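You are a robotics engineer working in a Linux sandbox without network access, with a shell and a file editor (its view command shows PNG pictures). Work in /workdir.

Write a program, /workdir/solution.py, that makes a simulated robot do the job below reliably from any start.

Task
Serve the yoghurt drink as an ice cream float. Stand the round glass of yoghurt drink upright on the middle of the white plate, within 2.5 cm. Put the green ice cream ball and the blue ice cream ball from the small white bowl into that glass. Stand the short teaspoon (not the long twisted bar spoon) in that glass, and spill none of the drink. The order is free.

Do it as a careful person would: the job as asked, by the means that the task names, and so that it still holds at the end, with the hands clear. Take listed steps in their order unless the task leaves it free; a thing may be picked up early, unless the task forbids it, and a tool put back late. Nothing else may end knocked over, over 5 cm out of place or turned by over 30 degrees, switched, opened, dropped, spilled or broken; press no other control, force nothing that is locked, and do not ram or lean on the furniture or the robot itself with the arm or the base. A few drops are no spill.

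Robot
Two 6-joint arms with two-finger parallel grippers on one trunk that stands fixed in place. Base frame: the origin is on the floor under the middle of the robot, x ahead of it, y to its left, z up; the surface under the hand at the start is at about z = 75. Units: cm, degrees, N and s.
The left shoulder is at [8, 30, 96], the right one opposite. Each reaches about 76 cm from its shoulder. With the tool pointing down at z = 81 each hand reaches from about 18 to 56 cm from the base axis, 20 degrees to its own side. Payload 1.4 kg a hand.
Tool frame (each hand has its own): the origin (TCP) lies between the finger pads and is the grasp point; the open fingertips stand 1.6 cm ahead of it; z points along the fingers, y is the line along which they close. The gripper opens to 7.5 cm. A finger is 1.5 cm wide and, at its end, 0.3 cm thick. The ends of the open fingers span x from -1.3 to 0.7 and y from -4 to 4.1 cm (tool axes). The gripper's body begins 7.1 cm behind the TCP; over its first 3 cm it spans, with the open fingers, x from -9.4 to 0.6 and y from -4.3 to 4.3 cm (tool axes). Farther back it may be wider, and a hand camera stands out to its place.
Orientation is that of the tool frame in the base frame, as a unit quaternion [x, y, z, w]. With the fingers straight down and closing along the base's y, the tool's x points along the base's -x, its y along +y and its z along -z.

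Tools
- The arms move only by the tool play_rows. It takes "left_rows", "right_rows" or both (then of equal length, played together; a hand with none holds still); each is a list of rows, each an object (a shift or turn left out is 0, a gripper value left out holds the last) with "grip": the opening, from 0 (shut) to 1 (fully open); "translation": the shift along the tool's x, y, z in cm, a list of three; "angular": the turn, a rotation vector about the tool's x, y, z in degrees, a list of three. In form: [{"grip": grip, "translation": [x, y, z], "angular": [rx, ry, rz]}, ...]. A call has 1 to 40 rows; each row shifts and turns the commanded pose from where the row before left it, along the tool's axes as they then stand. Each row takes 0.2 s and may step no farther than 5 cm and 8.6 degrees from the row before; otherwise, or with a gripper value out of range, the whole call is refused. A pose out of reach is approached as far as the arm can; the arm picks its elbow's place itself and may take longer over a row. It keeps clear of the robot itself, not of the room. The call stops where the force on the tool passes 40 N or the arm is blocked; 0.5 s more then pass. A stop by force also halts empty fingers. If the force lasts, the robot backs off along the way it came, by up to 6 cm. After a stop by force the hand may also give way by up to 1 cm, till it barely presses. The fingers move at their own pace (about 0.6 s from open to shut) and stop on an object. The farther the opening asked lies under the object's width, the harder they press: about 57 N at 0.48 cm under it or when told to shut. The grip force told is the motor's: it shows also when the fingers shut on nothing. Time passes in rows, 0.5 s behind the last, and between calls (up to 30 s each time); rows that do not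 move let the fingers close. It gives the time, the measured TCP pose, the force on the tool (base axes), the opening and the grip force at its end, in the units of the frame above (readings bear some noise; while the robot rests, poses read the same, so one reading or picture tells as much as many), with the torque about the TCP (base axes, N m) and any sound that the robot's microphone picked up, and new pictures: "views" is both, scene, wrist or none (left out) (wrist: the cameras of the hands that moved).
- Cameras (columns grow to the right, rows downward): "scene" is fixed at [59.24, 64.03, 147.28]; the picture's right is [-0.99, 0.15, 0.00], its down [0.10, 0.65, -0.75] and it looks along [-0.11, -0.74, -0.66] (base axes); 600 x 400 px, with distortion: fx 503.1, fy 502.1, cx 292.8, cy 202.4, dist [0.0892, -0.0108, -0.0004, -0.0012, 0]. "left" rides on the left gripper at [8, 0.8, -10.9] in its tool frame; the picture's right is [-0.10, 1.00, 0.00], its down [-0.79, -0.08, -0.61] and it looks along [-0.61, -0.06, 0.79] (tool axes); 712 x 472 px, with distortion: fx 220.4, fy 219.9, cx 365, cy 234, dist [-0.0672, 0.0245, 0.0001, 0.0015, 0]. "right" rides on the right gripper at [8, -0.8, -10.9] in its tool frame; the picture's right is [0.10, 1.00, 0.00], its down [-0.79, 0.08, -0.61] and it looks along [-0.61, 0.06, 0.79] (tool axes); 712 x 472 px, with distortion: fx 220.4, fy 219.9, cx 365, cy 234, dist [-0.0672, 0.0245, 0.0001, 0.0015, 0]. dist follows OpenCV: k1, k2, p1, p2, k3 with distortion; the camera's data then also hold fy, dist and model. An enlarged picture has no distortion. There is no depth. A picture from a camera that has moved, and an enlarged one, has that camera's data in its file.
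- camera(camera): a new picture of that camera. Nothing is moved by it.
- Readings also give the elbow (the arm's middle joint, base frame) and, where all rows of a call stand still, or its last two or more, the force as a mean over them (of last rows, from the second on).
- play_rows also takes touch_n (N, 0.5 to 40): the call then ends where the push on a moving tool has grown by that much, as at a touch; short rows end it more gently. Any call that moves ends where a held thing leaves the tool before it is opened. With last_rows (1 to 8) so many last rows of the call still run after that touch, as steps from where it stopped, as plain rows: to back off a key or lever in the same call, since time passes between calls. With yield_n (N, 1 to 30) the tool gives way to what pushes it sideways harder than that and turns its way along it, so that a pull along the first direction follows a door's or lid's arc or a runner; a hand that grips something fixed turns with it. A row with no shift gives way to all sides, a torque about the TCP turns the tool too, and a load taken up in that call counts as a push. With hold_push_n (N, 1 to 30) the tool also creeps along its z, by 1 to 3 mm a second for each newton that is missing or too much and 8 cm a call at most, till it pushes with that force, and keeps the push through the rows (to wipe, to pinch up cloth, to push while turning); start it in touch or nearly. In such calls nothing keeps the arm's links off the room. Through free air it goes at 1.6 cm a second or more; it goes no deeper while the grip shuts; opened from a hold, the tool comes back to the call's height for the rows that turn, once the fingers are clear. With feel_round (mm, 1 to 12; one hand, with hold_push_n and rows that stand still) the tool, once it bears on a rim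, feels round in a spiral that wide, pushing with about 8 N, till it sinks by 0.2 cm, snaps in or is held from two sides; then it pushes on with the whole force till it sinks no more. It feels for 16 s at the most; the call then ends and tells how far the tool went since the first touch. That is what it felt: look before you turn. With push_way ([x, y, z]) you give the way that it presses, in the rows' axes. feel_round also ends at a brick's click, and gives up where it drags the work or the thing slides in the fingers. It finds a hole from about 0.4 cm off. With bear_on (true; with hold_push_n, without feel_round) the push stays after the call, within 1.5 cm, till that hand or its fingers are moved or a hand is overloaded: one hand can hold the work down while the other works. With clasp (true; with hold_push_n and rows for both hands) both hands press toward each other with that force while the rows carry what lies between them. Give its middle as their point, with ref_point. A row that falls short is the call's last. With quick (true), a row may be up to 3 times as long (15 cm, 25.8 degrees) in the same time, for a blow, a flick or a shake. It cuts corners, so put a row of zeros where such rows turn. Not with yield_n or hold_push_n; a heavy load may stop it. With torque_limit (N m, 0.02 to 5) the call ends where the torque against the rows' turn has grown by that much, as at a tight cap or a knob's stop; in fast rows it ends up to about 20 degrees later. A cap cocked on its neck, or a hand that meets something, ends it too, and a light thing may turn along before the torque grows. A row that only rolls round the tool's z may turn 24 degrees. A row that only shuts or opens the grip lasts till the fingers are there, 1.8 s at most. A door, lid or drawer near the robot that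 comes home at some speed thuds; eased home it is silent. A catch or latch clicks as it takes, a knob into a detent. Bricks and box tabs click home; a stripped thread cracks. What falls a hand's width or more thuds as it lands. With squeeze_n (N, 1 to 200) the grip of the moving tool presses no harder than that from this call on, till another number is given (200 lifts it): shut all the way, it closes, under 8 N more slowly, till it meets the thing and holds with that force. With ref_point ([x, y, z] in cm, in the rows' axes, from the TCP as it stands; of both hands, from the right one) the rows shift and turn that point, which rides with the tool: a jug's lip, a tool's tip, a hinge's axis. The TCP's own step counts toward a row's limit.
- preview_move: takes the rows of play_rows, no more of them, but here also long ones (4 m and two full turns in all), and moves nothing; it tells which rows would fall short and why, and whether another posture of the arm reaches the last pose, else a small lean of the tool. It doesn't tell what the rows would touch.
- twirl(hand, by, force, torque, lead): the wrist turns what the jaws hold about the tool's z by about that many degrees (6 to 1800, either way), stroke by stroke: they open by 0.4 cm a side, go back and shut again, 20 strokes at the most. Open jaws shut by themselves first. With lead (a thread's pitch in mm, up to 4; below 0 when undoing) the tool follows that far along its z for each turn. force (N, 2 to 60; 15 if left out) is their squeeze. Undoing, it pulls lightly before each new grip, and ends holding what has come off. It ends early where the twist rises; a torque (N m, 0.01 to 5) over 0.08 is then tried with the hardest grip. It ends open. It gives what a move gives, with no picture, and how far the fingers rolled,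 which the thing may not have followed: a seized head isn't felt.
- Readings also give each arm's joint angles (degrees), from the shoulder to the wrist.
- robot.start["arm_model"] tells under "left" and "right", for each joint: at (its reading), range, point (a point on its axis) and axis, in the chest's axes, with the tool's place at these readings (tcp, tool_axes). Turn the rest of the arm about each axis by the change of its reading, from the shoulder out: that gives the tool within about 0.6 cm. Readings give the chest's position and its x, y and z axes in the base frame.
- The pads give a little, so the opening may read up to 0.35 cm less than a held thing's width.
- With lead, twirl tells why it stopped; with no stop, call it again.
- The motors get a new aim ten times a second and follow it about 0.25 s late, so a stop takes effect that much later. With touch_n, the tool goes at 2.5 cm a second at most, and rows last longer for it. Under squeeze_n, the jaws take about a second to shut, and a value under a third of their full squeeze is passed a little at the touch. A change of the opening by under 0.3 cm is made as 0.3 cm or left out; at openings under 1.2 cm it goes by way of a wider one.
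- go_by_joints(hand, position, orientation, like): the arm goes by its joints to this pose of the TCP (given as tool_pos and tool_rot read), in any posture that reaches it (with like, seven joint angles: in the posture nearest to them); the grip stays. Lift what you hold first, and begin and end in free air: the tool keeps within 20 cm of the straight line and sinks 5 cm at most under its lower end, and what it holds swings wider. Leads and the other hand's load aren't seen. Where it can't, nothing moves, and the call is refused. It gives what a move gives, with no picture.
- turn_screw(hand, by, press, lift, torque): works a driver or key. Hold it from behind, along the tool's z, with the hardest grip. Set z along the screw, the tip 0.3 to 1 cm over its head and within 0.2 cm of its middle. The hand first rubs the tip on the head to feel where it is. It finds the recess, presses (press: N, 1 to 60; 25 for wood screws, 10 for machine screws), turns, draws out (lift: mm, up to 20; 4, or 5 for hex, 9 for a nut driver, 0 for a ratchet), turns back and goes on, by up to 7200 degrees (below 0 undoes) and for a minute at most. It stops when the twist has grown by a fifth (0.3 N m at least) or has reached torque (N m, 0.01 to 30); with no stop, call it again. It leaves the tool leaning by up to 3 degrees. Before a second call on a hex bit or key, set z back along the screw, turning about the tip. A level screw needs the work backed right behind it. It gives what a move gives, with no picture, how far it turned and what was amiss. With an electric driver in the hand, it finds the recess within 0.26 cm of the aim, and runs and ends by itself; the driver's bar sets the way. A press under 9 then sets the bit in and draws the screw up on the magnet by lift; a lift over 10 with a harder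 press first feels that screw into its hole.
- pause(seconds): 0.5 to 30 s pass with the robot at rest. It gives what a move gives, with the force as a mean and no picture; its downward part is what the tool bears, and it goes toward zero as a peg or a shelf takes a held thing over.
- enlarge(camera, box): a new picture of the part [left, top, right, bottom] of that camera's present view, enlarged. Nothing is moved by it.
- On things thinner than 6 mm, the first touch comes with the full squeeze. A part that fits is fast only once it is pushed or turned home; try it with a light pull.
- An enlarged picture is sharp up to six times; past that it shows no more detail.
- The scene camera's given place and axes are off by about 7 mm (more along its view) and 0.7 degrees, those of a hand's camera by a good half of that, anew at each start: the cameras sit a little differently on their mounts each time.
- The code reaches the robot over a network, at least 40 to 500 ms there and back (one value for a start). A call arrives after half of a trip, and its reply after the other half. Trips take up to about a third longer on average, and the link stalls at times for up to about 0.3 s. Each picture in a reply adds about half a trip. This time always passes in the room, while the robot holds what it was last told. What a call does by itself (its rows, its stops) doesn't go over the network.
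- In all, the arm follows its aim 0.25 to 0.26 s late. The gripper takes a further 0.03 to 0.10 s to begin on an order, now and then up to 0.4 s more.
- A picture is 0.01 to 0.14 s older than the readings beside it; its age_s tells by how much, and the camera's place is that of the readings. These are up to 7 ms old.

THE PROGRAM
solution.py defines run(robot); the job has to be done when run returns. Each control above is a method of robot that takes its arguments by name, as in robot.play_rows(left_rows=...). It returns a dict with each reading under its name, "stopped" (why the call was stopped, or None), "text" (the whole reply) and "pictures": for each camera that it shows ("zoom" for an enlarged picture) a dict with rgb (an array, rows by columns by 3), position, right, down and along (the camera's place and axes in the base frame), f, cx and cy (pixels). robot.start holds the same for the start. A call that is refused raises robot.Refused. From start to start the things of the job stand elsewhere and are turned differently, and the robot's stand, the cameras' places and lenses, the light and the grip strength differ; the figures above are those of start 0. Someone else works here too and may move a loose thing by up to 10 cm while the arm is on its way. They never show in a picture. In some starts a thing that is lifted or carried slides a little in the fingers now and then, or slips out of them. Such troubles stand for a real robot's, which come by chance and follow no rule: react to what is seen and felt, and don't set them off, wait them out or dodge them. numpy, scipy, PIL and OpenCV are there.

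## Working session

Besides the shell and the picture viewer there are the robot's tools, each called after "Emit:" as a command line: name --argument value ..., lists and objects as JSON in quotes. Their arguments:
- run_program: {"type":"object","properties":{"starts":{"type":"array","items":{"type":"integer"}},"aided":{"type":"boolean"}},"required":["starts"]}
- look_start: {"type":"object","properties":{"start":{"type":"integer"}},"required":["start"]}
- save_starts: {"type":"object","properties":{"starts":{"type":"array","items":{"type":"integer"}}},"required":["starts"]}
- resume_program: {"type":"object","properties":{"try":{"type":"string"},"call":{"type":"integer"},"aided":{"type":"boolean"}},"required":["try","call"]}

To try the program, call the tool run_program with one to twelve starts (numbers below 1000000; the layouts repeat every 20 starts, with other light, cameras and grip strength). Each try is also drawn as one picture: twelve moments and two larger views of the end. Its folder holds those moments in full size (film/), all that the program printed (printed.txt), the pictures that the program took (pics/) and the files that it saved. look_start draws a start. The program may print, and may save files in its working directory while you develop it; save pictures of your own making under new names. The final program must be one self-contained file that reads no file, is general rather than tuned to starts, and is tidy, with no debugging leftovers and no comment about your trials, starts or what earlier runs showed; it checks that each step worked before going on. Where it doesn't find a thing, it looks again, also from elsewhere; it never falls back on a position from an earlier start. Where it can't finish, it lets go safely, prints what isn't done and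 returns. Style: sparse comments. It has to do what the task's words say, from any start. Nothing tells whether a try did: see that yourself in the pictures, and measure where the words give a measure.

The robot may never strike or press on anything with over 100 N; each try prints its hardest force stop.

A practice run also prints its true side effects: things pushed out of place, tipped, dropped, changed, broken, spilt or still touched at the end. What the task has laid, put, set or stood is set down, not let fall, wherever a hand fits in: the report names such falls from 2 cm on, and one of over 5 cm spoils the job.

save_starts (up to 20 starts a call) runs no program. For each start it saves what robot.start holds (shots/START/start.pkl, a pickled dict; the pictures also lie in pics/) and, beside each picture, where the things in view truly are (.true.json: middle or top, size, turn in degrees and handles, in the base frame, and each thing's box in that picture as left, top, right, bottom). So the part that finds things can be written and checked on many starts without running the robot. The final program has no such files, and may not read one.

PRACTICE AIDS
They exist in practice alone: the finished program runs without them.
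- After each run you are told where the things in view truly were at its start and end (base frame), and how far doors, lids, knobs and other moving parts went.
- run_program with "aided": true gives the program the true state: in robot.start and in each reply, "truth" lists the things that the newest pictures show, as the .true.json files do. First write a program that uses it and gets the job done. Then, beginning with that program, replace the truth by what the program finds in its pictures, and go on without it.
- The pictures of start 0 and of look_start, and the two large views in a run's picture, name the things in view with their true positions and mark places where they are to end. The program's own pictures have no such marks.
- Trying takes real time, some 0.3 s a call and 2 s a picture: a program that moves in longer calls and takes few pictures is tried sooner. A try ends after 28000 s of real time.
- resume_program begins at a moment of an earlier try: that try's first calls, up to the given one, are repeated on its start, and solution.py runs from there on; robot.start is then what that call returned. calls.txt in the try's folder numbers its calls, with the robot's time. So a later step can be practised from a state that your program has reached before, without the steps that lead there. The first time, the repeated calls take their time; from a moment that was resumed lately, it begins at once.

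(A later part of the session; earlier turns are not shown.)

```bash
cd /workdir && cat src/arm.py src/room.py
```

```text
FOLDED = np.array([0, 5, 88, 80, 90, 0.0])
OPEN, BALL_OPENING, BALL_CAGE = 7.5, 3.6, 2.9
WIDTHS = {'glass': (5.5, 7.35), 'green': (1.2, 2.9), 'blue': (1.2, 2.9), 'spoon': (0.09, 3.05)}
TITLES = {'glass': 'the glass', 'green': 'the green ball', 'blue': 'the blue ball', 'spoon': 'the teaspoon', 'plate': 'the plate', 'bowl': 'the bowl'}


class Trouble(Exception):
    """An attempt did not work out; the step may be tried again."""


class Halted(Trouble):
    """A move ended short of its aim."""


class Missing(Trouble):
    """A thing shows nowhere."""


def heading(v):
    return np.degrees(np.arctan2(v[1], v[0]))


def flat(v):
    return np.array([v[0], v[1], 0.0])


def eased(count):
    s = np.arange(1, count + 1) / count
    return 0.5 * s + 0.25 * (1 - np.cos(np.pi * s))


class Arm:
    """aim is the commanded pose; p and R are the pose as read, which trails it. lens is the camera in the tool frame."""

    def __init__(self, robot, side):
        start = robot.start
        self.robot, self.side = robot, side
        self.kin = Kinematics(start['arm_model'][side], start['chest position'], start['chest axes'])
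        self.base, self.held, self.took = self.kin.point[0], None, None
        self.parked = self.adrift = False
        self.read(start)
        self.aim, self.aim_R = self.p, self.R
        self.lens = View(start['pictures'][side])
        self.lens.p, self.lens.R = self.R.T @ (self.lens.p - self.p), self.R.T @ self.lens.R
        self.mount = {'p': self.lens.p, 'R': self.lens.R, 'error': np.zeros(4), 'score': 0.0}
        self.calibrate(start['pictures'][side])

    def read(self, reply):
        self.p = np.array(reply[self.side + '_tool_pos'], float)
        self.R = Rot.from_quat(reply[self.side + '_tool_rot']).as_matrix()
        self.q = np.array(reply[self.side + '_joint angles'], float)[self.kin.live]
        self.width, self.force = reply[self.side + '_gripper_width'], reply[self.side + '_finger_force']
        self.push = reply[self.side + '_wrist_force'][2]

    def calibrate(self, pic):
        error, score = Look(pic, dict(self.mount, error=np.zeros(4)), self.width).mount_error()
        if score > max(self.mount['score'], 0.4):
            self.mount.update(error=error, score=score)

    def look(self):
        pic = self.robot.camera(camera=self.side)['pictures'][self.side]
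        if self.width > OPEN - 0.1 and self.mount['score'] < 0.85:
            self.calibrate(pic)
        return Look(pic, self.mount, self.width)

    def close_up(self, look, pts):
        """The part of the last look that shows pts, enlarged."""
        px, size = look.project(pts), np.array(look.rgb.shape[1::-1])
        half = np.minimum((np.ptp(px, axis=0) / size).max().clip(0.17) * size / 2, size / 2 - 1)
        middle = ((px.min(0) + px.max(0)) / 2).clip(half, size - 1 - half)
        reply = self.robot.enlarge(camera=self.side, box=np.r_[middle - half, middle + half].astype(int).tolist())
        return Look(reply['pictures']['zoom'], self.mount, self.width).tilted(logrot(look.tool @ self.R.T)[:2])

    def send(self, poses, grip=None, **options):
        rows, p, R = [], self.aim, self.aim_R
        for p1, R1 in poses:
            rows.append({'translation': (R.T @ (p1 - p)).tolist(), 'angular': np.degrees(logrot(R.T @ R1)).tolist()})
            p, R = p1, R1
        if grip is not None:
            rows[0]['grip'] = min(grip / OPEN, 1.0)
        try:
            reply = self.robot.play_rows(**{self.side + '_rows': rows}, **options)
        except self.robot.Refused as refusal:
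            raise Trouble(f'the {self.side} arm was refused a move: {refusal}')
        self.read(reply)
        log_move(self, reply, p, R, len(rows))  #D
        self.aim, self.aim_R, self.parked = p, R, False
        if reply['stopped']:
            self.settle(reply['stopped'])
        if 'out of reach' in reply['text'] and self.held != 'glass':
            if np.linalg.norm(p - self.p) > 2.5 or np.linalg.norm(logrot(R.T @ self.R)) > 0.15:
                self.settle('it fell short')
            self.aim, self.aim_R = self.p, self.R

    def settle(self, why):
        """After a stop the robot aims at about the pose that it has."""
        self.read(self.robot.pause(seconds=1.0))
        self.aim, self.aim_R, self.adrift = self.p, self.R, True
        raise Halted(f'the {self.side} arm halted: {why}')

    def play(self, poses, grip=None, **options):
        for i in range(0, len(poses), 40):
            self.send(poses[i:i + 40], grip, **options)
            if self.held and not self.holds(self.held):
                self.held = None
                raise Trouble(f'the {self.side} hand lost its load')
            lag = self.p - self.aim
            if self.held != 'glass' and max(lag[2], np.hypot(*lag[:2])) > 2.4 + 1.5 * self.adrift:
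                self.relax()
                raise Halted(f'the {self.side} hand met something')

    def line(self, by, R, step, turn):
        w = np.zeros(3) if R is None else logrot(self.aim_R.T @ R)
        count = max(1, int(np.ceil(max(np.linalg.norm(by) / step, np.degrees(np.linalg.norm(w)) / turn))))
        return [(self.aim + np.asarray(by) * s, self.aim_R @ rotvec(w * s)) for s in eased(count)]

    def shift(self, by, R=None, step=1.5, turn=4.0, grip=None):
        self.play(self.line(by, R, step, turn), grip)

    def relax(self):
        """Takes the command back to where the hand is, so that it no longer presses."""
        self.send(self.line(self.p - self.aim, self.R, 1.0, 3.0))

    def grip(self, width, wait=0, **options):
        self.play([(self.aim, self.aim_R)] * (1 + wait), grip=width, **options)

    def holds(self, name):
        """A ball is held so lightly that the fingers may not feel it; then the camera tells."""
        return WIDTHS[name][0] < self.width < WIDTHS[name][1] and (self.force > 0.35 or name in BALLS and self.look().in_hand(name))

    def seize(self, name, squeeze):
        """A halt while the fingers close tells nothing; their readings afterwards do."""
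        before, self.held = self.width, None
        with contextlib.suppress(Halted):
            self.grip(0, wait=5, squeeze_n=squeeze)
        if not self.holds(name):
            self.grip(before, wait=2)
            raise Trouble(f'{TITLES[name]} was missed')
        self.held, self.took = name, (self.p, self.R)

    def pinch(self, name):
        """Closes on a ball in short steps, since the fingers dent it at the end of a longer one."""
        for gap, widest in ((0.15, 2.28), (0.1, 2.28), (0.1, 2.4)):
            with contextlib.suppress(Halted):
                self.grip(2 * BALL_R + gap, squeeze_n=200)
                self.grip(2 * BALL_R - 0.07, wait=2, squeeze_n=1)
            if self.force > 0.55 and WIDTHS[name][0] < self.width < widest:
                self.held, self.took = name, (self.p, self.R)
                return
            self.grip(BALL_CAGE, squeeze_n=200)
        raise Trouble(f'{TITLES[name]} was missed')

    def release(self, by):
        self.held = None
        self.grip(self.width + by, wait=3)

    def rise(self, height=13.0):
        """Goes straight up or, where the joints do not allow that, up by the shoulder."""
        by = (TABLE + height - self.p[2]) * UP
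        if by[2] < 1:
            return
        q = self.joints()
        if self.kin.inverse(self.aim + by, self.aim_R, q, margin=1.0)[1] < 0.5:
            return self.shift(by, step=1.0)
        raised = [q - np.array([0, angle, 0, 0, 0, 0]) for angle in range(2, 40, 2)]
        self.play(self.path(q, min(raised, key=lambda r: abs(self.kin.forward(r)[0][2] - TABLE - height)), 0, 1.2))

    def withdraw(self):
        """Goes up. After a stop it also folds, since it then rests close to the commanded pose and so tells it."""
        self.rise()
        if self.adrift:
            self.fold()
            self.aim, self.aim_R, self.adrift = self.p, self.R, False

    def reach(self, p, step, within):
        """Goes straight till the reading is at p, without winding the command far past it."""
        self.shift(p - self.p, step=step)
        for _ in range(3):
            if np.linalg.norm(p - self.p) < within or np.linalg.norm(self.aim + p - 2 * self.p) > 1.7:
                break
            self.shift(p - self.p, step=min(step, 0.25))

    def lower(self, xy, lowest, step=0.4, gently=False):
        """Goes down over xy till the hand bears on something (True) or is at lowest."""
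        light, firm = (-0.3, 0.9) if self.held == 'glass' or gently else (0.6, 1.4)
        stalls, moving = 0, False
        for _ in range(int((self.p[2] - lowest) / step) + 14):
            if self.p[2] < lowest:
                break
            before = self.p[2]
            self.shift(np.r_[np.clip(0.6 * (xy[:2] - self.p[:2]), -0.4, 0.4) * (stalls == 0), -step], step=0.3)
            followed, lag = before - self.p[2] > 0.4 * step, self.p[2] - self.aim[2]
            moving, stalls = moving or followed, 0 if followed else stalls + 1
            if lag > firm or self.push > 9 or (lag > light and stalls >= (4 if not moving else 1 if gently else 2)):
                return True
        return False

    def solve(self, p, R):
        """Joint angles for a pose, or None."""
        turn = heading(p - 20 * R[:, 2] - self.base) * self.kin.axis[0, 2]
        seeds = [np.array([turn, 30, 90, 20, 90, roll]) for roll in (-80, 0, 80)]
        seed = max(seeds, key=lambda q: np.trace(self.kin.forward(q)[1].T @ R))
        q, miss = self.kin.inverse(p, R, seed, margin=4.0)
        return q if miss < 0.1 else None

    def joints(self):
        return self.kin.inverse(self.aim, self.aim_R, self.q, margin=0.0)[0]

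    def path(self, q0, q1, arch, step):
        def poses(shares):
            return [self.kin.forward(q0 + (q1 - q0) * s - np.array([0, arch, 0, 0, 0, 0]) * np.sin(np.pi * s) ** 0.7)[:2] for s in shares]
        fine = poses(np.linspace(0, 1, 25).clip(0, 0.9999))
        size = max(max(np.linalg.norm(a[0] - b[0]) / step, np.degrees(np.linalg.norm(logrot(a[1].T @ b[1]))) / 5.2) for a, b in zip(fine, fine[1:]))
        return poses(eased(int(24 * size) + 1).clip(0, 1 - 1e-9))

    def swing(self, q, body, step=3.0, **options):
        """Goes by the joints, arching the way till body (tool-frame points) stays above the things on the counter."""
        if self.parked:
            self.fold(q[0])
        for arch in (0, 5, 10, 15, 20):
            poses = self.path(self.joints(), q, arch, step)
            heights = [(p + body @ R.T)[:, 2].min() for p, R in poses]
            if min(heights) >= min(TABLE + 12, heights[0] - 0.3, heights[-1] - 0.3):
                break
        self.play(poses, **options)

    def fold(self, turn=None):
        q = self.joints()
        folded = np.r_[q[0], FOLDED[1:]]
        if np.abs(q - folded).max() > 12:
            self.parked = False
            self.swing(folded, hand_points(self.width))
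        if turn is not None and abs(turn - q[0]) > 2:
            self.play(self.path(self.joints(), np.r_[turn, FOLDED[1:]], 0, 3.0))
        self.parked = False

    def park(self):
        if not self.parked:
            self.fold(-50)
            self.parked = True


CLUTTER_H = 11.0
PROFILES = {
    'plate': np.array([[0, PLATE_FLOOR], [4.3, PLATE_FLOOR], [PLATE_R - 0.2, PLATE_H], [PLATE_R, PLATE_H]]),
    'bowl': np.array([[0, BOWL_FLOOR], [3.2, BOWL_FLOOR], [3.7, 1.3], [4.5, 2.3], [5.1, 3.5], [BOWL_R - 0.35, BOWL_H], [BOWL_R, BOWL_H]]),
    'glass': np.array([[0, DRINK_H], [2.9, DRINK_H], [2.95, 9.2], [3.3, 9.2], [4.1, 4.0]]),
    'ball': np.array([[0, BALL_R], [0.6, 1.05], [1.05, 0.6], [BALL_R, 0]])}


def box_points(x, y, z):
    return np.stack(np.meshgrid(x, y, z), -1).reshape(-1, 3)


def hand_points(width):
    """Points on the fingers, the gripper's body, the camera and the wrist, in the tool frame."""
    depth = np.array([0, 0.4, 0.8, 1.3, 1.8, 2.3, 2.9, 3.5, 4.2, 5, 6, 7.7])
    thick = np.interp(depth, [0, 2.7, 7.7], [0.25, 0.7, 2.6])
    fingers = [np.c_[0.65 - part * (1.25 + 0.85 * depth), side * (width / 2 + thick), 1.6 - depth] for part in (0, 0.5, 1) for side in (1, -1)]
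    return np.vstack(fingers + [box_points(np.linspace(-9.4, 0.6, 5), np.linspace(-4.4, 4.4, 5), [-7.1, -10]),
                                box_points([-8, -1], [-3.5, 3.5], [-14, -19, -24, -28]),
                                box_points([7, 8.7, 10.4], [-2.2, 0, 2.2], [-10.2, -13.4]), box_points([1, 4], [-1.5, 1.5], [-13, -16])])


def glass_points():
    return np.vstack([circle(z, r, 16)[:, :3] for z, r in ((0, 2.9), (0.8, 3.7), (3, 4.15), (6, 3.8), (9.3, 3.4))])


def spoon_points(centre, way):
    side = np.cross(UP, way)
    return np.vstack([centre + np.linspace(-7, 7, 12)[:, None] * way, centre + 4.8 * way + 1.45 * side, centre + 4.8 * way - 1.45 * side])


def distance_table(profile):
    r, z = np.meshgrid(np.arange(0, 25, 0.05), np.arange(-5, 25, 0.05), indexing='ij')
    inside = z < np.interp(r, *profile.T, right=-9)
    return 0.05 * (distance_transform_edt(~inside) - distance_transform_edt(inside))


class Room:
    """Where things were last seen, and how far points are from them."""

    def __init__(self):
        self.at = {}
        self.tables = {kind: distance_table(profile) for kind, profile in PROFILES.items()}
        self.clutter = None

    def ground(self, p):
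        tops = [self.at[n][2] + np.interp(np.linalg.norm(flat(p - self.at[n])), *PROFILES[n].T, right=-9) for n in ('plate', 'bowl') if n in self.at]
        return max(tops + [TABLE])

    def level(self, centre, way):
        """The height at which the middle of a spoon comes to lie."""
        tops = [self.ground(p) for p in spoon_points(centre, way)[:12]]
        return (max(tops[:6]) + max(tops[6:])) / 2

    def gap(self, pts, name):
        d, table = pts - self.at[name], self.tables[name if name in PROFILES else 'ball']
        i, j = np.hypot(d[..., 0], d[..., 1]) / 0.05, (d[..., 2] + 5) / 0.05
        return table[i.clip(0, table.shape[0] - 1).astype(int), j.clip(0, table.shape[1] - 1).astype(int)].min(-1)

    def clearance(self, pts, skip=()):
        """The least distance of each set of points from the robot's platform and the things."""
        gaps = [np.linalg.norm(pts - pts.clip(*PLATFORM), axis=-1).min(-1) - 0.5]
        gaps += [self.gap(pts, name) for name in self.at if name not in skip]
        if self.clutter is not None and 'clutter' not in skip:
            corner, cell, distance = self.clutter
            i, j = np.moveaxis(((pts[..., :2] - corner) / cell).clip(0, np.array(distance.shape) - 1).astype(int), -1, 0)
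            gaps.append(np.maximum(distance[i, j], pts[..., 2] - TABLE - CLUTTER_H).min(-1))
        return np.min(gaps, axis=0)

    def map_clutter(self, looks, centre, way):
        """Takes whatever shows round the spoon, and is neither bare counter nor known, for a tall thing."""
        shown = free = False
        for look in looks:
            plan = Plan.around(look, centre, 26, 0.25)
            img, seen = plan.layer(TABLE)
            bare = plan.plain(img) > 0.84
            for name, radius, height in (('plate', PLATE_R, PLATE_H), ('bowl', BOWL_R, BOWL_H), ('glass', 4, 9.2)):
                for z in np.linspace(0, height, 4) if name in self.at else ():
                    scale = (look.p[2] - TABLE) / max(look.p[2] - TABLE - z, 3)
                    bare |= plan.distance(look.p + scale * (self.at[name] - look.p)) < radius * scale + 2.5
            for spot in spoon_points(centre, way):
                bare |= plan.distance(spot) < 2.0
            busy = cv2.morphologyEx((seen & ~bare).astype(np.uint8), cv2.MORPH_CLOSE, np.ones((5, 5), np.uint8)) > 0
            shown, free = shown | seen, free | (seen & ~busy)
        busy = (shown & ~free & (plan.x[:, None] > PLATFORM[1, 0] + 3)).astype(np.uint8)
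        busy = cv2.morphologyEx(busy, cv2.MORPH_OPEN, cv2.getStructuringElement(cv2.MORPH_ELLIPSE, (17, 17)), borderValue=0)
        self.clutter = (np.array([plan.x[0], plan.y[0]]), plan.cell, distance_transform_edt(busy == 0) * plan.cell) if busy.any() else None

    def shift_clutter(self, by):
        if self.clutter is not None:
            self.clutter[0][:] += by[:2]
```

```bash
cd /workdir && cat src/base.py src/see.py src/fit.py
```

```text
"""Serves the yoghurt drink as an ice cream float: the glass onto the plate, then both balls and the teaspoon into it.

Things are found in the pictures by their shape and colour, and measured anew by the hand's camera as it closes in.
Lengths are in cm, in the base frame.
"""
import contextlib
import copy
import functools
import itertools
from typing import NamedTuple

import numpy as np
import cv2
from scipy.ndimage import distance_transform_edt, map_coordinates
from scipy.spatial.transform import Rotation as Rot

UP = np.array([0.0, 0.0, 1.0])


def unit(v):
    v = np.asarray(v, float)
    return v / np.linalg.norm(v, axis=-1, keepdims=True)


def rotvec(v):
    return Rot.from_rotvec(v).as_matrix()


def logrot(R):
    return Rot.from_matrix(R).as_rotvec()


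def tool_frame(yaw, pitch, roll=0.0):
    """Fingers down, pitched outward by pitch toward the heading yaw, then rolled about them."""
    down = np.diag([-1.0, 1.0, -1.0])
    return Rot.from_euler('ZY', [yaw, -pitch], degrees=True).as_matrix() @ down @ rotvec([0, 0, np.radians(roll)])


class View:
    def __init__(self, pic):
        self.rgb = np.asarray(pic['rgb'])
        self.p = np.array(pic['position'], float)
        u, _, vt = np.linalg.svd(np.array([pic['right'], pic['down'], pic['along']], float).T)
        self.R = u @ vt
        self.K = np.array([[pic['f'], 0, pic['cx']], [0, pic.get('fy', pic['f']), pic['cy']], [0, 0, 1]], float)
        self.dist = np.array(pic.get('dist', np.zeros(5)), float)
        self.open = np.ones(self.rgb.shape[:2], bool)

    def project(self, pts):
        c = (np.asarray(pts, float) - self.p) @ self.R
        z = np.maximum(c[..., 2], 1e-3)
        x, y = c[..., 0] / z, c[..., 1] / z
        k1, k2, p1, p2, k3 = self.dist
        r2 = x * x + y * y
        g = 1 + r2 * (k1 + r2 * (k2 + r2 * k3))
        xd = x * g + 2 * p1 * x * y + p2 * (r2 + 2 * x * x)
        yd = y * g + p1 * (r2 + 2 * y * y) + 2 * p2 * x * y
        return np.stack([self.K[0, 0] * xd + self.K[0, 2], self.K[1, 1] * yd + self.K[1, 2]], -1)

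    def sees(self, pts, margin=0):
        c = (np.asarray(pts, float) - self.p) @ self.R
        px, (h, w) = self.project(pts), self.rgb.shape[:2]
        ahead = c[..., 2] > 0.35 * np.linalg.norm(c, axis=-1)
        inside = np.all((px >= margin) & (px <= np.array([w, h]) - 1 - margin), axis=-1)
        return ahead & inside & self.open[px[..., 1].clip(0, h - 1).astype(int), px[..., 0].clip(0, w - 1).astype(int)]

    def rays(self, px):
        px = np.asarray(px, float)
        n = cv2.undistortPointsIter(px.reshape(-1, 1, 2), self.K, self.dist, None, None, (cv2.TERM_CRITERIA_COUNT, 20, 0))
        d = np.c_[n.reshape(-1, 2), np.ones(len(n))] @ self.R.T
        return unit(d).reshape(px.shape[:-1] + (3,))

    def on_plane(self, px, z):
        d = self.rays(px)
        return self.p + d * ((z - self.p[2]) / d[..., 2])[..., None]


class Kinematics:
    def __init__(self, model, chest_pos, chest_axes):
        C, c = np.array(chest_axes, float).T, np.array(chest_pos, float)
        self.live = [i for i, a in enumerate(model['axis']) if np.linalg.norm(a) > 0.5]
        self.at = np.array(model['at'])[self.live]
        self.range = np.array(model['range'])[self.live]
        self.point = np.array(model['point'])[self.live] @ C.T + c
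        self.axis = unit(np.array(model['axis'])[self.live] @ C.T)
        self.tcp = C @ np.array(model['tcp']) + c
        u, _, vt = np.linalg.svd(C @ np.array(model['tool_axes']).T)
        self.R0 = u @ vt

    def forward(self, q):
        R, t = np.eye(3), np.zeros(3)
        points, axes = [], []
        turns = rotvec(self.axis * np.radians(q - self.at)[:, None])
        for p, a, Q in zip(self.point, self.axis, turns):
            points.append(R @ p + t)
            axes.append(R @ a)
            t = t + R @ (p - Q @ p)
            R = R @ Q
        return R @ self.tcp + t, R @ self.R0, np.array(points), np.array(axes)

    def inverse(self, p, R, q0, margin=2.0):
        lo, hi = self.range[:, 0] + margin, self.range[:, 1] - margin
        q = np.clip(q0, lo, hi)
        for _ in range(40):
            pp, RR, pts, ax = self.forward(q)
            e = np.r_[p - pp, 20 * logrot(R @ RR.T)]
            if np.linalg.norm(e) < 0.02:
                break
            J = np.r_[np.cross(ax, pp - pts).T, 20 * ax.T]
            dq = np.degrees(np.linalg.solve(J.T @ J + 1.0 * np.eye(len(q)), J.T @ e))
            q = np.clip(q + dq * min(1, 25 / np.abs(dq).max()), lo, hi)
        return q, float(np.linalg.norm(e))


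ANY, DARK, YELLOW = (0.0, 0.0, 0.0), (1.0, 0.0, 0.0), (0.0, -1.5, 0.0)
FINGER_EDGE = np.array([[.65, 1.85, -4], [.65, .68, -1.1], [.65, .22, 1.5], [.65, .13, 1.6], [.65, 0, 1.6], [-.6, 0, 1.6], [-1.7, 0, .4]])
FINGER_HULL = np.array([[.65, 0, 1.6], [.65, .25, 1.6], [-.6, 0, 1.6], [.65, 2.7, -6.1], [-7, 0, -6.1], [-7, 2.7, -6.1], [.65, 0, -7.1]])
BODY_HULL = np.array([[x, y, z] for x in (0.7, -9.4) for y in (-4.6, 4.6) for z in (-6.6, -10)] + [[-3, y, -15] for y in (-4, 4)])


def circle(z, r, count, sign=ANY):
    a = 2 * np.pi * (np.arange(count) + 0.5) / count
    out = np.c_[np.cos(a), np.sin(a), 0 * a]
    return np.hstack([out * r + z * UP, np.cross(UP, out), out, np.tile(sign, (count, 1)), np.ones((count, 1))])


def contour(eye, z, inset, sign):
    """Where the line of sight grazes the glass."""
    r = np.interp(z, GLASS_Z, GLASS_R) - inset
    slope = (np.interp(z + 0.2, GLASS_Z, GLASS_R) - np.interp(z - 0.2, GLASS_Z, GLASS_R)) / 0.4
    c = (r + slope * (eye[2] - z)) / np.hypot(*eye[:2])
    rows = []
    for side in (1, -1):
        a = np.arctan2(eye[1], eye[0]) + side * np.arccos(c.clip(-1, 1))
        pts, normal = np.c_[r * np.cos(a), r * np.sin(a), z], np.c_[np.cos(a), np.sin(a), -slope]
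        rows.append(np.c_[pts, unit(np.cross(normal, pts - eye)), unit(normal), np.tile(sign, (len(z), 1)), np.abs(c) < 0.98])
    return np.vstack(rows)


# An outline's rows hold: place, tangent, outward direction, the step expected there, and whether it shows.
def glass_outline(eye):
    level = circle(DRINK_H, DRINK_R, 72)
    level[level[:, 6:8] @ eye[:2] < DRINK_R, 9:12] = YELLOW
    return np.vstack([level, circle(RIM_H, RIM_R - 0.15, 32), circle(RIM_H, RIM_R + 0.15, 40),
                      contour(eye, 0.55 + 2.5 * np.linspace(0, 1, 24) ** 1.5, 0.08, YELLOW),
                      contour(eye, np.linspace(3.6, 8.6, 16), 0.03, ANY)])


def plate_outline(eye):
    return np.vstack([circle(PLATE_H, PLATE_R, 200), circle(PLATE_H - 0.6, PLATE_R - 0.9, 60)])


def bowl_outline(eye):
    return np.vstack([circle(BOWL_H, BOWL_R, 100), circle(BOWL_H, BOWL_R - 0.3, 100), circle(BOWL_FLOOR, 3.3, 40)])


def ball_outline(colour):
    def outline(eye):
        rows = circle(0, BALL_R - 0.07, 60, (0, -1, -1.5) if colour == 'green' else (0, 1.5, 0))
        facing = Rot.align_vectors([unit(eye)], [UP])[0].as_matrix()
        rows[:, :9] = (rows[:, :9].reshape(-1, 3, 3) @ facing.T).reshape(-1, 9)
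        return rows
    return outline


def scoop_outline(axis, side):
    """The rim of the teaspoon's bowl, round its middle."""
    rows = circle(0, 1, 70)
    u, v = rows[:, :2].T
    pts = np.outer(2.15 * u, axis) + np.outer(1.4 * v * (1 - 0.12 * u), side)
    rows[:, :9] = np.c_[pts, unit(np.roll(pts, -1, 0) - np.roll(pts, 1, 0)), unit(pts)]
    return lambda eye: rows


class Look(View):
    """A hand camera's picture, with the tool's pose and the part of it that the hand leaves open."""

    def __init__(self, pic, mount, width):
        super().__init__(pic)
        self.tool = self.R @ mount['R'].T
        self.tcp, self.width = self.p - self.tool @ mount['p'], width
        self.remount(mount['error'])
        self.blurs = {}
        cover = np.zeros(self.rgb.shape[:2], np.uint8)
        for hull in ((FINGER_HULL + [0, width / 2, 0]), (FINGER_HULL + [0, width / 2, 0]) * [1, -1, 1], BODY_HULL):
            cv2.fillConvexPoly(cover, cv2.convexHull(self.project(self.tcp + hull @ self.tool.T).astype(np.int32)), 1)
        self.open = cv2.dilate(cover, np.ones((7, 7), np.uint8)) == 0

    def smoothed(self, sigma):
        if sigma not in self.blurs:
            self.blurs[sigma] = blur(linear(self.rgb), sigma)
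        return self.blurs[sigma]

    def hiding(self, pts):
        look = copy.copy(self)
        cover = cv2.fillConvexPoly(np.zeros(self.open.shape, np.uint8), cv2.convexHull(self.project(pts).clip(-2000, 2000).astype(np.int32)), 1)
        look.open = self.open & (cover == 0)
        return look

    def remount(self, error):
        self.p, self.R = self.p + self.tool @ error[:3], self.R @ rotvec([0, 0, error[3]])
        return self

    def tilted(self, tilt):
        look, turn = copy.copy(self), rotvec([*tilt, 0])
        look.p, look.R, look.tool = self.tcp + turn @ (self.p - self.tcp), turn @ self.R, turn @ self.tool
        return look

    def mount_error(self):
        """How the camera sits off its mount, from where the fingers show."""
        steps = [np.linspace(a, b, max(2, int(np.linalg.norm(b - a) / 0.12)), endpoint=False) for a, b in zip(FINGER_EDGE, FINGER_EDGE[1:])]
        edge = np.vstack(steps) + [0, self.width / 2, 0]
        mid, along = (edge[1:] + edge[:-1]) / 2, unit(edge[1:] - edge[:-1])
        pts, tangent = (np.vstack([a, a * [1, -1, 1]]) @ self.tool.T for a in (mid, along))
        side = np.repeat([1, -1], len(mid))[:, None]

        def outline(x):
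            look = copy.copy(self).remount(x)
            px = look.project(self.tcp + pts)
            t = unit(look.project(self.tcp + pts + 0.02 * tangent) - px)
            return px, np.c_[-t[:, 1], t[:, 0]] * side, np.tile(DARK, (len(px), 1)), np.ones(len(px), bool)
        shifts = np.array(list(itertools.product((-0.45, 0, 0.45), (-0.3, 0, 0.3), (-0.8, 0, 0.8)))) @ self.R.T @ self.tool
        spread = np.array([0.4, 0.4, 0.5, 0.01])
        return max((fit_outline(self, outline, np.r_[shift, 0], np.zeros(4), spread, (14, 10, 6, 4, 3), floor=0.028) for shift in shifts),
                   key=lambda fit: fit[1])

    def seeds(self, shape, mean, spread, count):
        """The likeliest of many random poses, by the edges near their outlines."""
        x = mean + spread * np.random.default_rng(0).normal(size=(count, 5))
        rows = shape(self.tilted(mean[3:]).p - mean[:3])
        rows = rows[rows[:, 12] > 0][::3]
        turn = rotvec(np.c_[x[:, 3:], np.zeros(count)])
        pts = self.tcp + (x[:, None, :3] + rows[:, :3] - self.tcp) @ turn
        px, seen = self.project(pts), self.sees(pts, 3)
        t = unit(self.project(pts + 0.02 * rows[:, 3:6]) - px + 1e-9)
        normal = np.stack([t[..., 1], -t[..., 0]], -1)
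        normal *= np.sign(((self.project(pts + 0.02 * rows[:, 6:9]) - px) * normal).sum(-1))[..., None]
        gy, gx = np.gradient(self.smoothed(1.0)[..., 0])
        norm = 1 / (blur(gx * gx + gy * gy, 3.0) + 0.006 ** 2)
        lines = blur(np.dstack([(gx * gx - gy * gy) * norm, 2 * gx * gy * norm]), 2.5)
        down, across = (sample(g, px) for g in np.gradient(self.smoothed(3.0), axis=(0, 1)))
        nx, ny = normal[..., 0], normal[..., 1]
        c, s = np.moveaxis(sample(lines, px), -1, 0)
        step = ((across * nx[..., None] + down * ny[..., None]) * rows[:, 9:12]).sum(-1)
        hit = np.where(rows[:, 9:12].any(axis=1), np.tanh(step / 0.018), c * (nx * nx - ny * ny) + s * 2 * nx * ny)
        score = (hit * seen).sum(1) / (seen.sum(1) + 0.25 * len(rows)) - 0.004 * (((x - mean) / spread) ** 2).sum(1)
        return x[np.argsort(-score)[:5]]

    def measure(self, shape, foot, reach, tilt=(0, 0), height=0.8, lean=4.0):
        """Fits a round thing near foot, and the hand's unread tilt with it. Gives foot, tilt and the fit's score."""
        mean = np.r_[foot, tilt]
        spread = np.array([reach, reach, height, np.radians(lean), np.radians(lean)])

        def outline(x):
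            look = self.tilted(x[3:])
            rows = shape(look.p - x[:3])
            pts = rows[:, :3] + x[:3]
            return *trace(look, pts, rows[:, 3:6], rows[:, 6:9]), rows[:, 9:12], look.sees(pts, 4) & (rows[:, 12] > 0)
        fits = [fit_outline(self, outline, x, mean, spread, (12, 8, 5, 3, 2.5)) for x in self.seeds(shape, mean, spread, int(3000 + 700 * reach ** 2))]
        x, score = max(((x, score - 0.01 * max((((x - mean) / spread) ** 2).sum() - 6, 0)) for x, score in fits), key=lambda fit: fit[1])
        self.debug = outline(x), fits  #D
        return x[:3], x[3:], score

    def afloat(self, colour, foot):
        """How clearly a ball shows on the drink."""
        plan = Plan.around(self, foot, 14, 0.1)
        return float(plan.disc(plan.tint(colour, foot[2] + DRINK_H + 0.4), 0.7)[plan.distance(foot) < 2.9].max())

    def in_hand(self, colour):
        """Whether a ball shows between the fingertips; a highlight may bleach most of it."""
        disc = np.vstack([circle(0, radius, count)[:, :3] for radius, count in ((0.35, 6), (0.65, 12), (0.9, 18))])
        img, px = channels(self.rgb), self.project(self.tcp + self.tool @ BALL_IN_HAND + disc @ self.R.T)
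        return np.percentile(tinge(colour, sample(blur(img, 1.5), px[None]) - np.median(img[self.open], axis=0)), 75) > 0.35

    def handle(self, foot):
        """How clearly an unbroken rod, other than the glass's rim, runs from the drink up past the rim."""
        a, b, r, s = np.random.default_rng(0).uniform(size=(4, 12000))
        low, high = (np.c_[radius * np.cos(2 * np.pi * angle), radius * np.sin(2 * np.pi * angle), 0 * angle + z]
                     for angle, radius, z in ((a, 2.3 * np.sqrt(r), DRINK_H), (b, 2.2 + s, RIM_H)))
        pts = foot + low[:, None] + (high - low)[:, None] * np.linspace(0.3, 1.55, 39)[:, None]
        scale = self.K[0, 0] / np.linalg.norm(foot + 7 * UP - self.p)
        px, img, ridge = self.project(pts), self.smoothed(max(0.7, 0.05 * scale)), 0
        run = px[:, -1] - px[:, 0]
        normal = scale * unit(run)[:, None, ::-1] * [1, -1]
        for aside, width in itertools.product((-0.06, 0, 0.06), (0.16, 0.36)):
            left, middle, right = (sample(img, px + (aside + k * width) * normal) for k in (-1, 0, 1))
            ridge = np.maximum(ridge, np.sqrt(((middle - left) * (middle - right)).sum(-1).clip(0)) / np.maximum(middle[..., 0], 0.5))
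        radius = np.linalg.norm((self.on_plane(px, foot[2] + RIM_H) - foot)[..., :2], axis=-1)
        on_rim, sticks_out = np.abs(radius - RIM_R) < 0.4, (radius[:, -1] > RIM_R + 1.2) & (np.linalg.norm(run, axis=1) > 4.5 * scale)
        faintest = np.sort(np.where(on_rim, 1, ridge * self.sees(pts, 6)), axis=1)[:, 3]
        return float((faintest * (on_rim.mean(1) < 0.4) * sticks_out).max())


def linear(rgb):
    """Brightness, yellowness and greenness as parts of the picture's usual brightness."""
    r, g, b = rgb.astype(np.float32).transpose(2, 0, 1) / max(np.percentile(rgb[::4, ::4], 75), 60)
    return np.dstack([(r + g + b) / 3, (r + g) / 2 - b, g - (r + b) / 2]).astype(np.float32)


def sample(img, px):
    px = px.astype(np.float32)
    return np.vstack([cv2.remap(img, px[i:i + 30000], None, cv2.INTER_LINEAR, borderMode=cv2.BORDER_REPLICATE) for i in range(0, len(px), 30000)])


def snap(sharp, soft, px, normal, sign, reach, floor):
    """The strongest step across each outline point that is no soft shadow: its place and its weight (0 to 1).

    sign holds the expected change of each channel along the normal; all zeros takes any step."""
    steps = np.linspace(-reach, reach, 2 * int(np.ceil(2 * reach)) + 1)
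    along = np.stack([-normal[:, 1], normal[:, 0]], -1)
    line = px[:, None] + normal[:, None] * steps[None, :, None]

    def rise(img, shifts):
        slope = np.gradient(sum(sample(img, line + k * along[:, None]) for k in shifts) / len(shifts), steps, axis=1)
        return np.where(sign.any(axis=1)[:, None], np.einsum('nsc,nc->ns', slope, sign), np.linalg.norm(slope, axis=2)).clip(0)
    gain = (rise(sharp, (-3, -1.5, 0, 1.5, 3)) - rise(soft, (0,))).clip(0) * (1 - 0.4 * (steps / reach) ** 2)
    k = gain[:, 1:-1].argmax(1) + 1
    lo, top, hi = (gain[np.arange(len(px)), k + i] for i in (-1, 0, 1))
    shift = steps[k] + (steps[1] - steps[0]) * np.clip(0.5 * (lo - hi) / np.minimum(lo - 2 * top + hi, -1e-9), -1, 1)
    return px + normal * shift[:, None], top ** 2 / (top ** 2 + floor ** 2) * (top >= np.maximum(lo, hi))


def fit_outline(view, outline, x0, mean, spread, reaches, floor=0.007, near=1.0):
    """Moves the parameters till outline(x) -> (pixels, normals, signs, visible) lies on the picture's edges.

    Gives the parameters and the share of the visible outline that found its edge."""
    x = np.array(x0, float)
    for reach in reaches:
        sigma = max(0.8, reach / 6)
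        px, normal, sign, seen = outline(x)
        if seen.sum() < 12:
            return x, 0.0
        edge, weight = snap(view.smoothed(sigma), view.smoothed(2 * sigma + 2.5), px, normal, sign, reach, floor / np.sqrt(sigma))
        weight, scale = weight * seen, max(near * 0.7, reach / 4)
        for _ in range(4):
            miss = ((outline(x)[0] - edge) * normal).sum(1)
            J = np.array([((outline(x + d)[0] - edge) * normal).sum(1) - miss for d in np.diag(spread * 0.01)]).T / 0.01
            w = weight / (1 + (miss / scale) ** 2) ** 2 / scale ** 2 * 0.15
            x = x - spread * np.linalg.solve(J.T @ (J * w[:, None]) + np.eye(len(x)), J.T @ (w * miss) + (x - mean) / spread)
    miss = ((outline(x)[0] - edge) * normal).sum(1)
    return x, float((weight * np.exp(-0.5 * (miss / near) ** 2)).sum() / seen.sum())


def trace(view, pts, tangent, outward):
    """Pixels of outline points and their normals, on the side that outward points to."""
    px = view.project(pts)
    t = unit(view.project(pts + 0.02 * tangent) - px + 1e-9)
    normal = np.stack([t[:, 1], -t[:, 0]], -1)
    side = ((view.project(pts + 0.02 * outward) - px) * normal).sum(1)
    return px, normal * np.where(side < 0, -1, 1)[:, None]
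```

```bash
cd /workdir && ls runs/057_start155 runs/057_start155/pics | head -80; cat tools/tile.py; cat tools/resume.sh; sed -n 1,70p runs/057_start155/moves.txt | cut -c1-170
```

```text
runs/057_start155:
calls.txt
clutter138.pkl
clutter146.pkl
clutter15.pkl
clutter154.pkl
clutter162.pkl
clutter4.pkl
clutter84.pkl
film
film.png
fits.pkl
moves.txt
pics
printed.txt
solution.py

runs/057_start155/pics:
253_left.json
253_left.png
255_left.json
255_left.png
261_right.json
261_right.png
263_right.json
263_right.png
266_right.json
266_right.png
268_right.json
268_right.png
270_right.json
270_right.png
273_right.json
273_right.png
275_right.json
275_right.png
277_right.json
277_right.png
279_right.json
279_right.png
291_right.json
291_right.png
294_right.json
294_right.png
296_right.json
296_right.png
298_right.json
298_right.png
300_right.json
300_right.png
304_scene.json
304_scene.png
306_scene.json
306_scene.png
307_right.json
307_right.png
309_scene.json
309_scene.png
310_right.json
310_right.png
312_scene.json
312_scene.png
313_right.json
313_right.png
316_scene.json
316_scene.png
317_left.json
317_left.png
319_scene.json
319_scene.png
320_left.json
320_left.png
322_scene.json
322_scene.png
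323_left.json
323_left.png
327_right.json
327_right.png
330_right.json
330_right.png
import sys,glob,cv2,numpy as np
cols,sc=int(sys.argv[1]),float(sys.argv[2]); ims=[]
for a in sys.argv[3:]:
    run,ns=a.split(':'); d='/workdir/runs/'+run.replace('_','_start')
    for n in ns.split(','):
        im=cv2.imread(glob.glob(f'{d}/pics/{int(n):03d}_*.png')[0]); im=cv2.resize(im,(int(712*sc),int(472*sc)),interpolation=cv2.INTER_AREA)
        cv2.putText(im,f'{run} #{n}',(4,16),0,0.5,(0,0,255),1); ims.append(im)
while len(ims)%cols: ims.append(ims[0]*0)
cv2.imwrite('/tmp/a.png',np.vstack([np.hstack(ims[i:i+cols]) for i in range(0,len(ims),cols)]))
#!/bin/bash
# resume.sh start plate bowl seen : dev build with the saved start embedded
cd /workdir/src
{ cat base.py find.py fit.py see.py arm.py room.py dev.py job.py
python3 - <<P
import pickle,zlib,base64
s=pickle.load(open('/workdir/shots/$1/start.pkl','rb'))
s={k:v for k,v in s.items() if k!='truth'}
print('import zlib, base64')
print('START = pickle.loads(zlib.decompress(base64.b64decode(%r)))'%base64.b64encode(zlib.compress(pickle.dumps(s))))
print('PLATE, BOWL, SEEN = ($2), ($3), ($4)')
P
cat e11.py; } > ../solution.py
ls -la ../solution.py
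    . 1 l n=2 p=[36.4   5.2  91.77] lag=[-0.06 -0.03  0.14] [-0.1 -0.  -0. ] F=[-5.3, 4.5, -2.0] w=7.5 0.0  
[2 358s] fit glass [37.6   4.07 75.99] tilt [2.6 2.1] score 0.62  d=[-0.3  -0.13  0.39] tcp [36.4   5.21 91.77]
[2 358s] fit spoon [33.58 -1.65 76.87] 102 score 0.63 d=[-0.42  0.45  1.87] -4 tcp [36.4   5.21 91.77]
    . 3 l n=5 p=[37.94 -6.35 93.67] lag=[0.08 0.2  0.13] [-0.1  0.3  0.3] F=[-6.4, 7.7, -2.5] w=7.5 0.0  
    . 5 l n=8 p=[ 24.56   8.8  102.53] lag=[ 0.41 -0.37 -0.1 ] [-0.1  0.5  0.1] F=[1.8, -2.4, 1.5] w=7.5 0.0  
    . 6 l n=20 p=[ 24.03  51.01 102.5 ] lag=[ 0.28 -0.16 -0.13] [-0.2  0.7 -0.2] F=[0.0, -0.4, -1.2] w=7.5 0.0  
    . 7 r n=17 p=[ 28.83 -14.52 102.72] lag=[ 0.   -0.1   0.09] [ 0.   0.1 -0.5] F=[0.1, -1.0, 0.1] w=7.48 0.0  
    . 8 r n=22 p=[33.85 -2.37 88.88] lag=[0.12 0.01 0.38] [-0.3 -0.6  0.1] F=[0.5, 0.3, 1.5] w=3.22 0.0  
[9 382s] fit glass [37.41  4.92 76.42] tilt [-4.1  1.5] score 0.65  d=[-0.49  0.72  0.82] tcp [33.94 -2.45 88.88]
[9 382s] fit spoon [33.5  -1.11 77.38] 0 score 0 d=[-0.5   0.99  2.38] -106 tcp [33.94 -2.45 88.88]
[9 382s] trouble the teaspoon is not where it was
    . 10 r n=25 p=[31.01 -4.4  90.89] lag=[-0.11 -0.22 -0.74] [-0.7  1.  -0.5] F=[-1.2, -1.7, -2.4] w=7.5 0.1  
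[11 390s] fit glass [37.19  5.04 76.18] tilt [-3.  0.] score 0.61  d=[-0.71  0.84  0.58] tcp [30.98 -4.41 90.91]
[11 390s] fit spoon [32.65 -1.99 78.58] 108 score 0.44 d=[-1.35  0.11  3.58] 2 tcp [30.98 -4.41 90.91]
    . 12 r n=11 p=[38.    1.36 93.2 ] lag=[ 0.1  -0.06  0.15] [ 0.  -0.6 -0.3] F=[-7.8, -7.3, -3.1] w=7.5 0.1  
[13 402s] fit glass [37.68  4.52 76.26] tilt [-4.1 -0.5] score 0.65  d=[-0.22  0.32  0.66] tcp [37.95  1.23 93.19]
[13 402s] fit spoon [34.31 -2.18 78.07] 108 score 0.63 d=[ 0.31 -0.08  3.07] 2 tcp [37.95  1.23 93.19]
    . 14 r n=11 p=[38.86  2.39 92.86] lag=[-0.09  0.01 -0.68] [-0.5  0.6  0.6] F=[4.6, 4.4, 1.0] w=7.5 0.0  
    . 16 r n=14 p=[36.71 -8.01 91.75] lag=[0.16 0.19 0.25] [ 0.1 -1.   0.1] F=[1.0, 2.0, 1.0] w=7.5 0.1  
[17 418s] fit glass [37.33  5.08 75.88] tilt [-2.1  0.4] score 0.71  d=[-0.57  0.88  0.28] tcp [36.68 -8.15 91.74]
[17 418s] fit spoon [34.14 -2.22 78.31] 106 score 0.45 d=[ 0.14 -0.12  3.31] 0 tcp [36.68 -8.15 91.74]
[17 418s] spoon plan right (-5.5, -12, -1, 11, False)
    . 18 r n=36 p=[34.67 -2.56 88.91] lag=[ 0.13 -0.04  0.24] [ 0.4 -0.3  0.3] F=[-3.4, -1.9, 0.5] w=7.5 0.1  
[19 429s] fit glass [37.21  5.29 75.74] tilt [0.5 1.8] score 0.54  d=[-0.69  1.09  0.14] tcp [34.78 -2.57 88.9 ]
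[19 429s] fit spoon [33.13  0.   78.07] 103 score 0.61 d=[-0.87  2.1   3.07] -3 tcp [34.78 -2.57 88.9 ]
[19 429s] spoon plan right (-1, 0, 1, 11, False)
    . 20 r n=3 p=[33.62 -0.61 87.63] lag=[ 0.01  0.04 -0.45] [-0.9  0.   0.6] F=[3.8, 3.0, 0.4] w=3.24 0.2  
[21 434s] fit glass [37.48  5.07 75.66] tilt [-0.6  3.6] score 0.56  d=[-0.42  0.87  0.06] tcp [33.73 -0.66 87.62]
[21 434s] fit spoon [33.25 -0.39 78.02] 101 score 0.7 d=[-0.75  1.71  3.02] -6 tcp [33.73 -0.66 87.62]
[21 434s] spoon plan right (-1, 12, 1, 11, False)
    . 22 r n=36 p=[33.92 -5.39 86.14] lag=[ 0.06 -0.21 -0.27] [-0.4  0.7 -0.4] F=[0.1, 0.2, 0.9] w=7.5 0.1  
[23 445s] fit glass [37.54  5.09 75.77] tilt [-4.6 -1.1] score 0.74  d=[-0.36  0.89  0.17] tcp [33.85 -5.48 86.08]
[23 445s] fit spoon [34.   -3.23 78.33] 108 score 0.42 d=[ 0.   -1.13  3.33] 2 tcp [33.85 -5.48 86.08]
[23 445s] spoon plan right (-3.9, -12, -1, -11, False)
[23 445s] place (array([ 46.  , -15.23,  75.  ]), array([-0.31,  0.95,  0.  ]))
    . 24 r n=4 p=[35.22 -7.69 84.4 ] lag=[ 0.05 -0.01 -0.1 ] [-0.4  0.  -0.2] F=[3.8, 4.9, -0.3] w=3.24 0.0  
[25 450s] fit glass [37.54  5.26 76.08] tilt [-2.   0.3] score 0.79  d=[-0.36  1.06  0.48] tcp [35.11 -7.86 84.29]
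[25 450s] fit spoon [34.3  -3.24 78.12] 107 score 0.4 d=[ 0.3  -1.14  3.12] 1 tcp [35.11 -7.86 84.29]
    . 26 r n=3 p=[35.15 -7.75 84.31] lag=[-0.02 -0.07 -0.19] [-0.5  0.1 -0.1] F=[1.5, 1.7, -0.4] w=3.24 0.0  
    . 27 r n=3 p=[35.65 -7.77 82.6 ] lag=[0.19 0.09 0.47] [ 0.2 -0.4  0.2] F=[-0.2, -0.5, 1.6] w=3.24 0.0  
    . 28 r n=2 p=[35.58 -7.82 82.24] lag=[0.24 0.13 0.51] [ 0.2 -0.4  0.2] F=[-0.5, 0.1, 1.5] w=3.24 0.1  
    . 29 r n=2 p=[35.43 -7.93 81.82] lag=[0.17 0.09 0.49] [ 0.3 -0.5  0.1] F=[-0.9, -0.2, 2.1] w=3.24 0.0  
    . 30 r n=2 p=[35.51 -7.82 81.64] lag=[0.24 0.2  0.71] [ 0.6 -0.5  0.3] F=[-1.1, 0.0, 4.8] w=3.24 0.0  
    . 31 r n=2 p=[35.73 -7.51 81.44] lag=[0.5  0.57 0.91] [ 1.3 -1.   0.3] F=[0.5, 0.8, 4.0] w=3.24 0.1  
[31 459s] spoon touch [0.29 0.42 1.  ]
    . 32 r n=6 p=[35.7  -7.49 81.23] lag=[0.47 0.59 0.7 ] [ 1.3 -1.1  0.1] F=[-1.5, -0.2, 3.3] w=0.0 46.3  
    . 33 r n=3 p=[35.97 -7.27 81.41] lag=[0.74 0.81 0.88] [ 1.8 -1.6  0.5] F=[-0.8, -0.1, 3.3] w=3.18 0.1  
[33 464s] trouble the teaspoon was missed
    . 34 r n=7 p=[34.97 -8.29 86.48] lag=[-0.26 -0.21 -0.64] [-0.7  0.8  0.1] F=[-0.2, -0.6, -2.4] w=3.2 0.0  
    . 35 r n=13 p=[31.77 -5.76 91.67] lag=[ 0.04 -0.09  0.04] [ 0.3 -0.1 -0. ] F=[2.1, 1.1, 0.8] w=7.5 0.1  
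[36 469s] fit glass [37.38  5.1  76.16] tilt [-2.7 -0.5] score 0.69  d=[-0.52  0.9   0.56] tcp [31.7  -5.8  91.66]
[36 469s] fit spoon [32.81 -1.65 78.72] 108 score 0.43 d=[-1.19  0.35  3.52] 1 tcp [31.7  -5.8  91.66]
    . 37 r n=11 p=[38.21  1.49 92.94] lag=[ 0.17 -0.27  0.23] [ 0.1 -0.4 -0.8] F=[-8.9, -8.0, -3.7] w=7.5 0.0  
[38 480s] fit glass [37.59  4.64 76.26] tilt [-3.8 -0.3] score 0.65  d=[-0.31  0.44  0.66] tcp [38.19  1.39 92.97]
[38 480s] fit spoon [34.23 -2.   78.12] 108 score 0.64 d=[0.23 0.   2.92] 1 tcp [38.19  1.39 92.97]
    . 39 r n=11 p=[31.69 -4.39 91.34] lag=[-0.03  0.1  -0.29] [-0.5  0.4  0.3] F=[4.2, 4.5, -0.2] w=7.5 0.0  
[40 488s] fit glass [37.41  4.81 76.15] tilt [-3.3  0. ] score 0.64  d=[-0.49  0.61  0.55] tcp [31.65 -4.44 91.31]
[40 488s] fit spoon [32.96 -2.16 78.5 ] 102 score 0.44 d=[-1.04 -0.16  3.3 ] -5 tcp [31.65 -4.44 91.31]
    . 41 r n=10 p=[34.09  5.16 92.93] lag=[ 0.08 -0.21  0.22] [ 0.4 -0.2  0. ] F=[-8.0, -9.4, -3.4] w=7.5 0.0  
[42 496s] fit glass [37.26  5.   75.92] tilt [-2.9  1.2] score 0.65  d=[-0.64  0.8   0.32] tcp [34.03  5.25 92.98]
[42 496s] fit spoon [32.36 -0.18 78.34] 102 score 0.56 d=[-1.64  1.82  3.14] -5 tcp [34.03  5.25 92.98]
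    . 43 r n=10 p=[30.05 -2.76 91.26] lag=[ 0.03  0.07 -0.37] [-0.7  0.2 -0.3] F=[4.7, 6.9, 1.5] w=7.5 0.0  
[44 504s] fit glass [37.27  4.92 76.13] tilt [-3.5 -0.1] score 0.66  d=[-0.63  0.72  0.53] tcp [29.98 -2.8  91.22]
[44 504s] fit spoon [32.95 -2.23 78.13] 102 score 0.4 d=[-1.05 -0.23  2.93] -5 tcp [29.98 -2.8  91.22]
    . 45 r n=5 p=[ 24.26  -9.16 102.16] lag=[-0.04  0.13 -0.47] [-0.6  0.4  0.2] F=[-2.5, -2.5, -4.3] w=7.5 0.0  
    . 46 r n=19 p=[ 23.98 -51.24 102.67] lag=[ 0.22 -0.06  0.04] [-0.2  0.2  0.2] F=[1.8, -2.1, 1.4] w=7.5 0.1  
[47 516s] guess spoon False 0.33 [12.2 45.8] d=[-21.8  47.8]
    . 48 r n=10 p=[ 33.54 -29.95 102.46] lag=[-0.1   0.05 -0.17] [-0.1 -0.1 -0.3] F=[-6.1, -0.3, -4.2] w=7.5 0.1  
[49 526s] guess spoon False 0.54 [ 38.4 -41. ] d=[  4.4 -39. ]
[49 526s] guess spoon False 0.4 [ 16.2 -19.8] d=[-17.8 -17.8]
```

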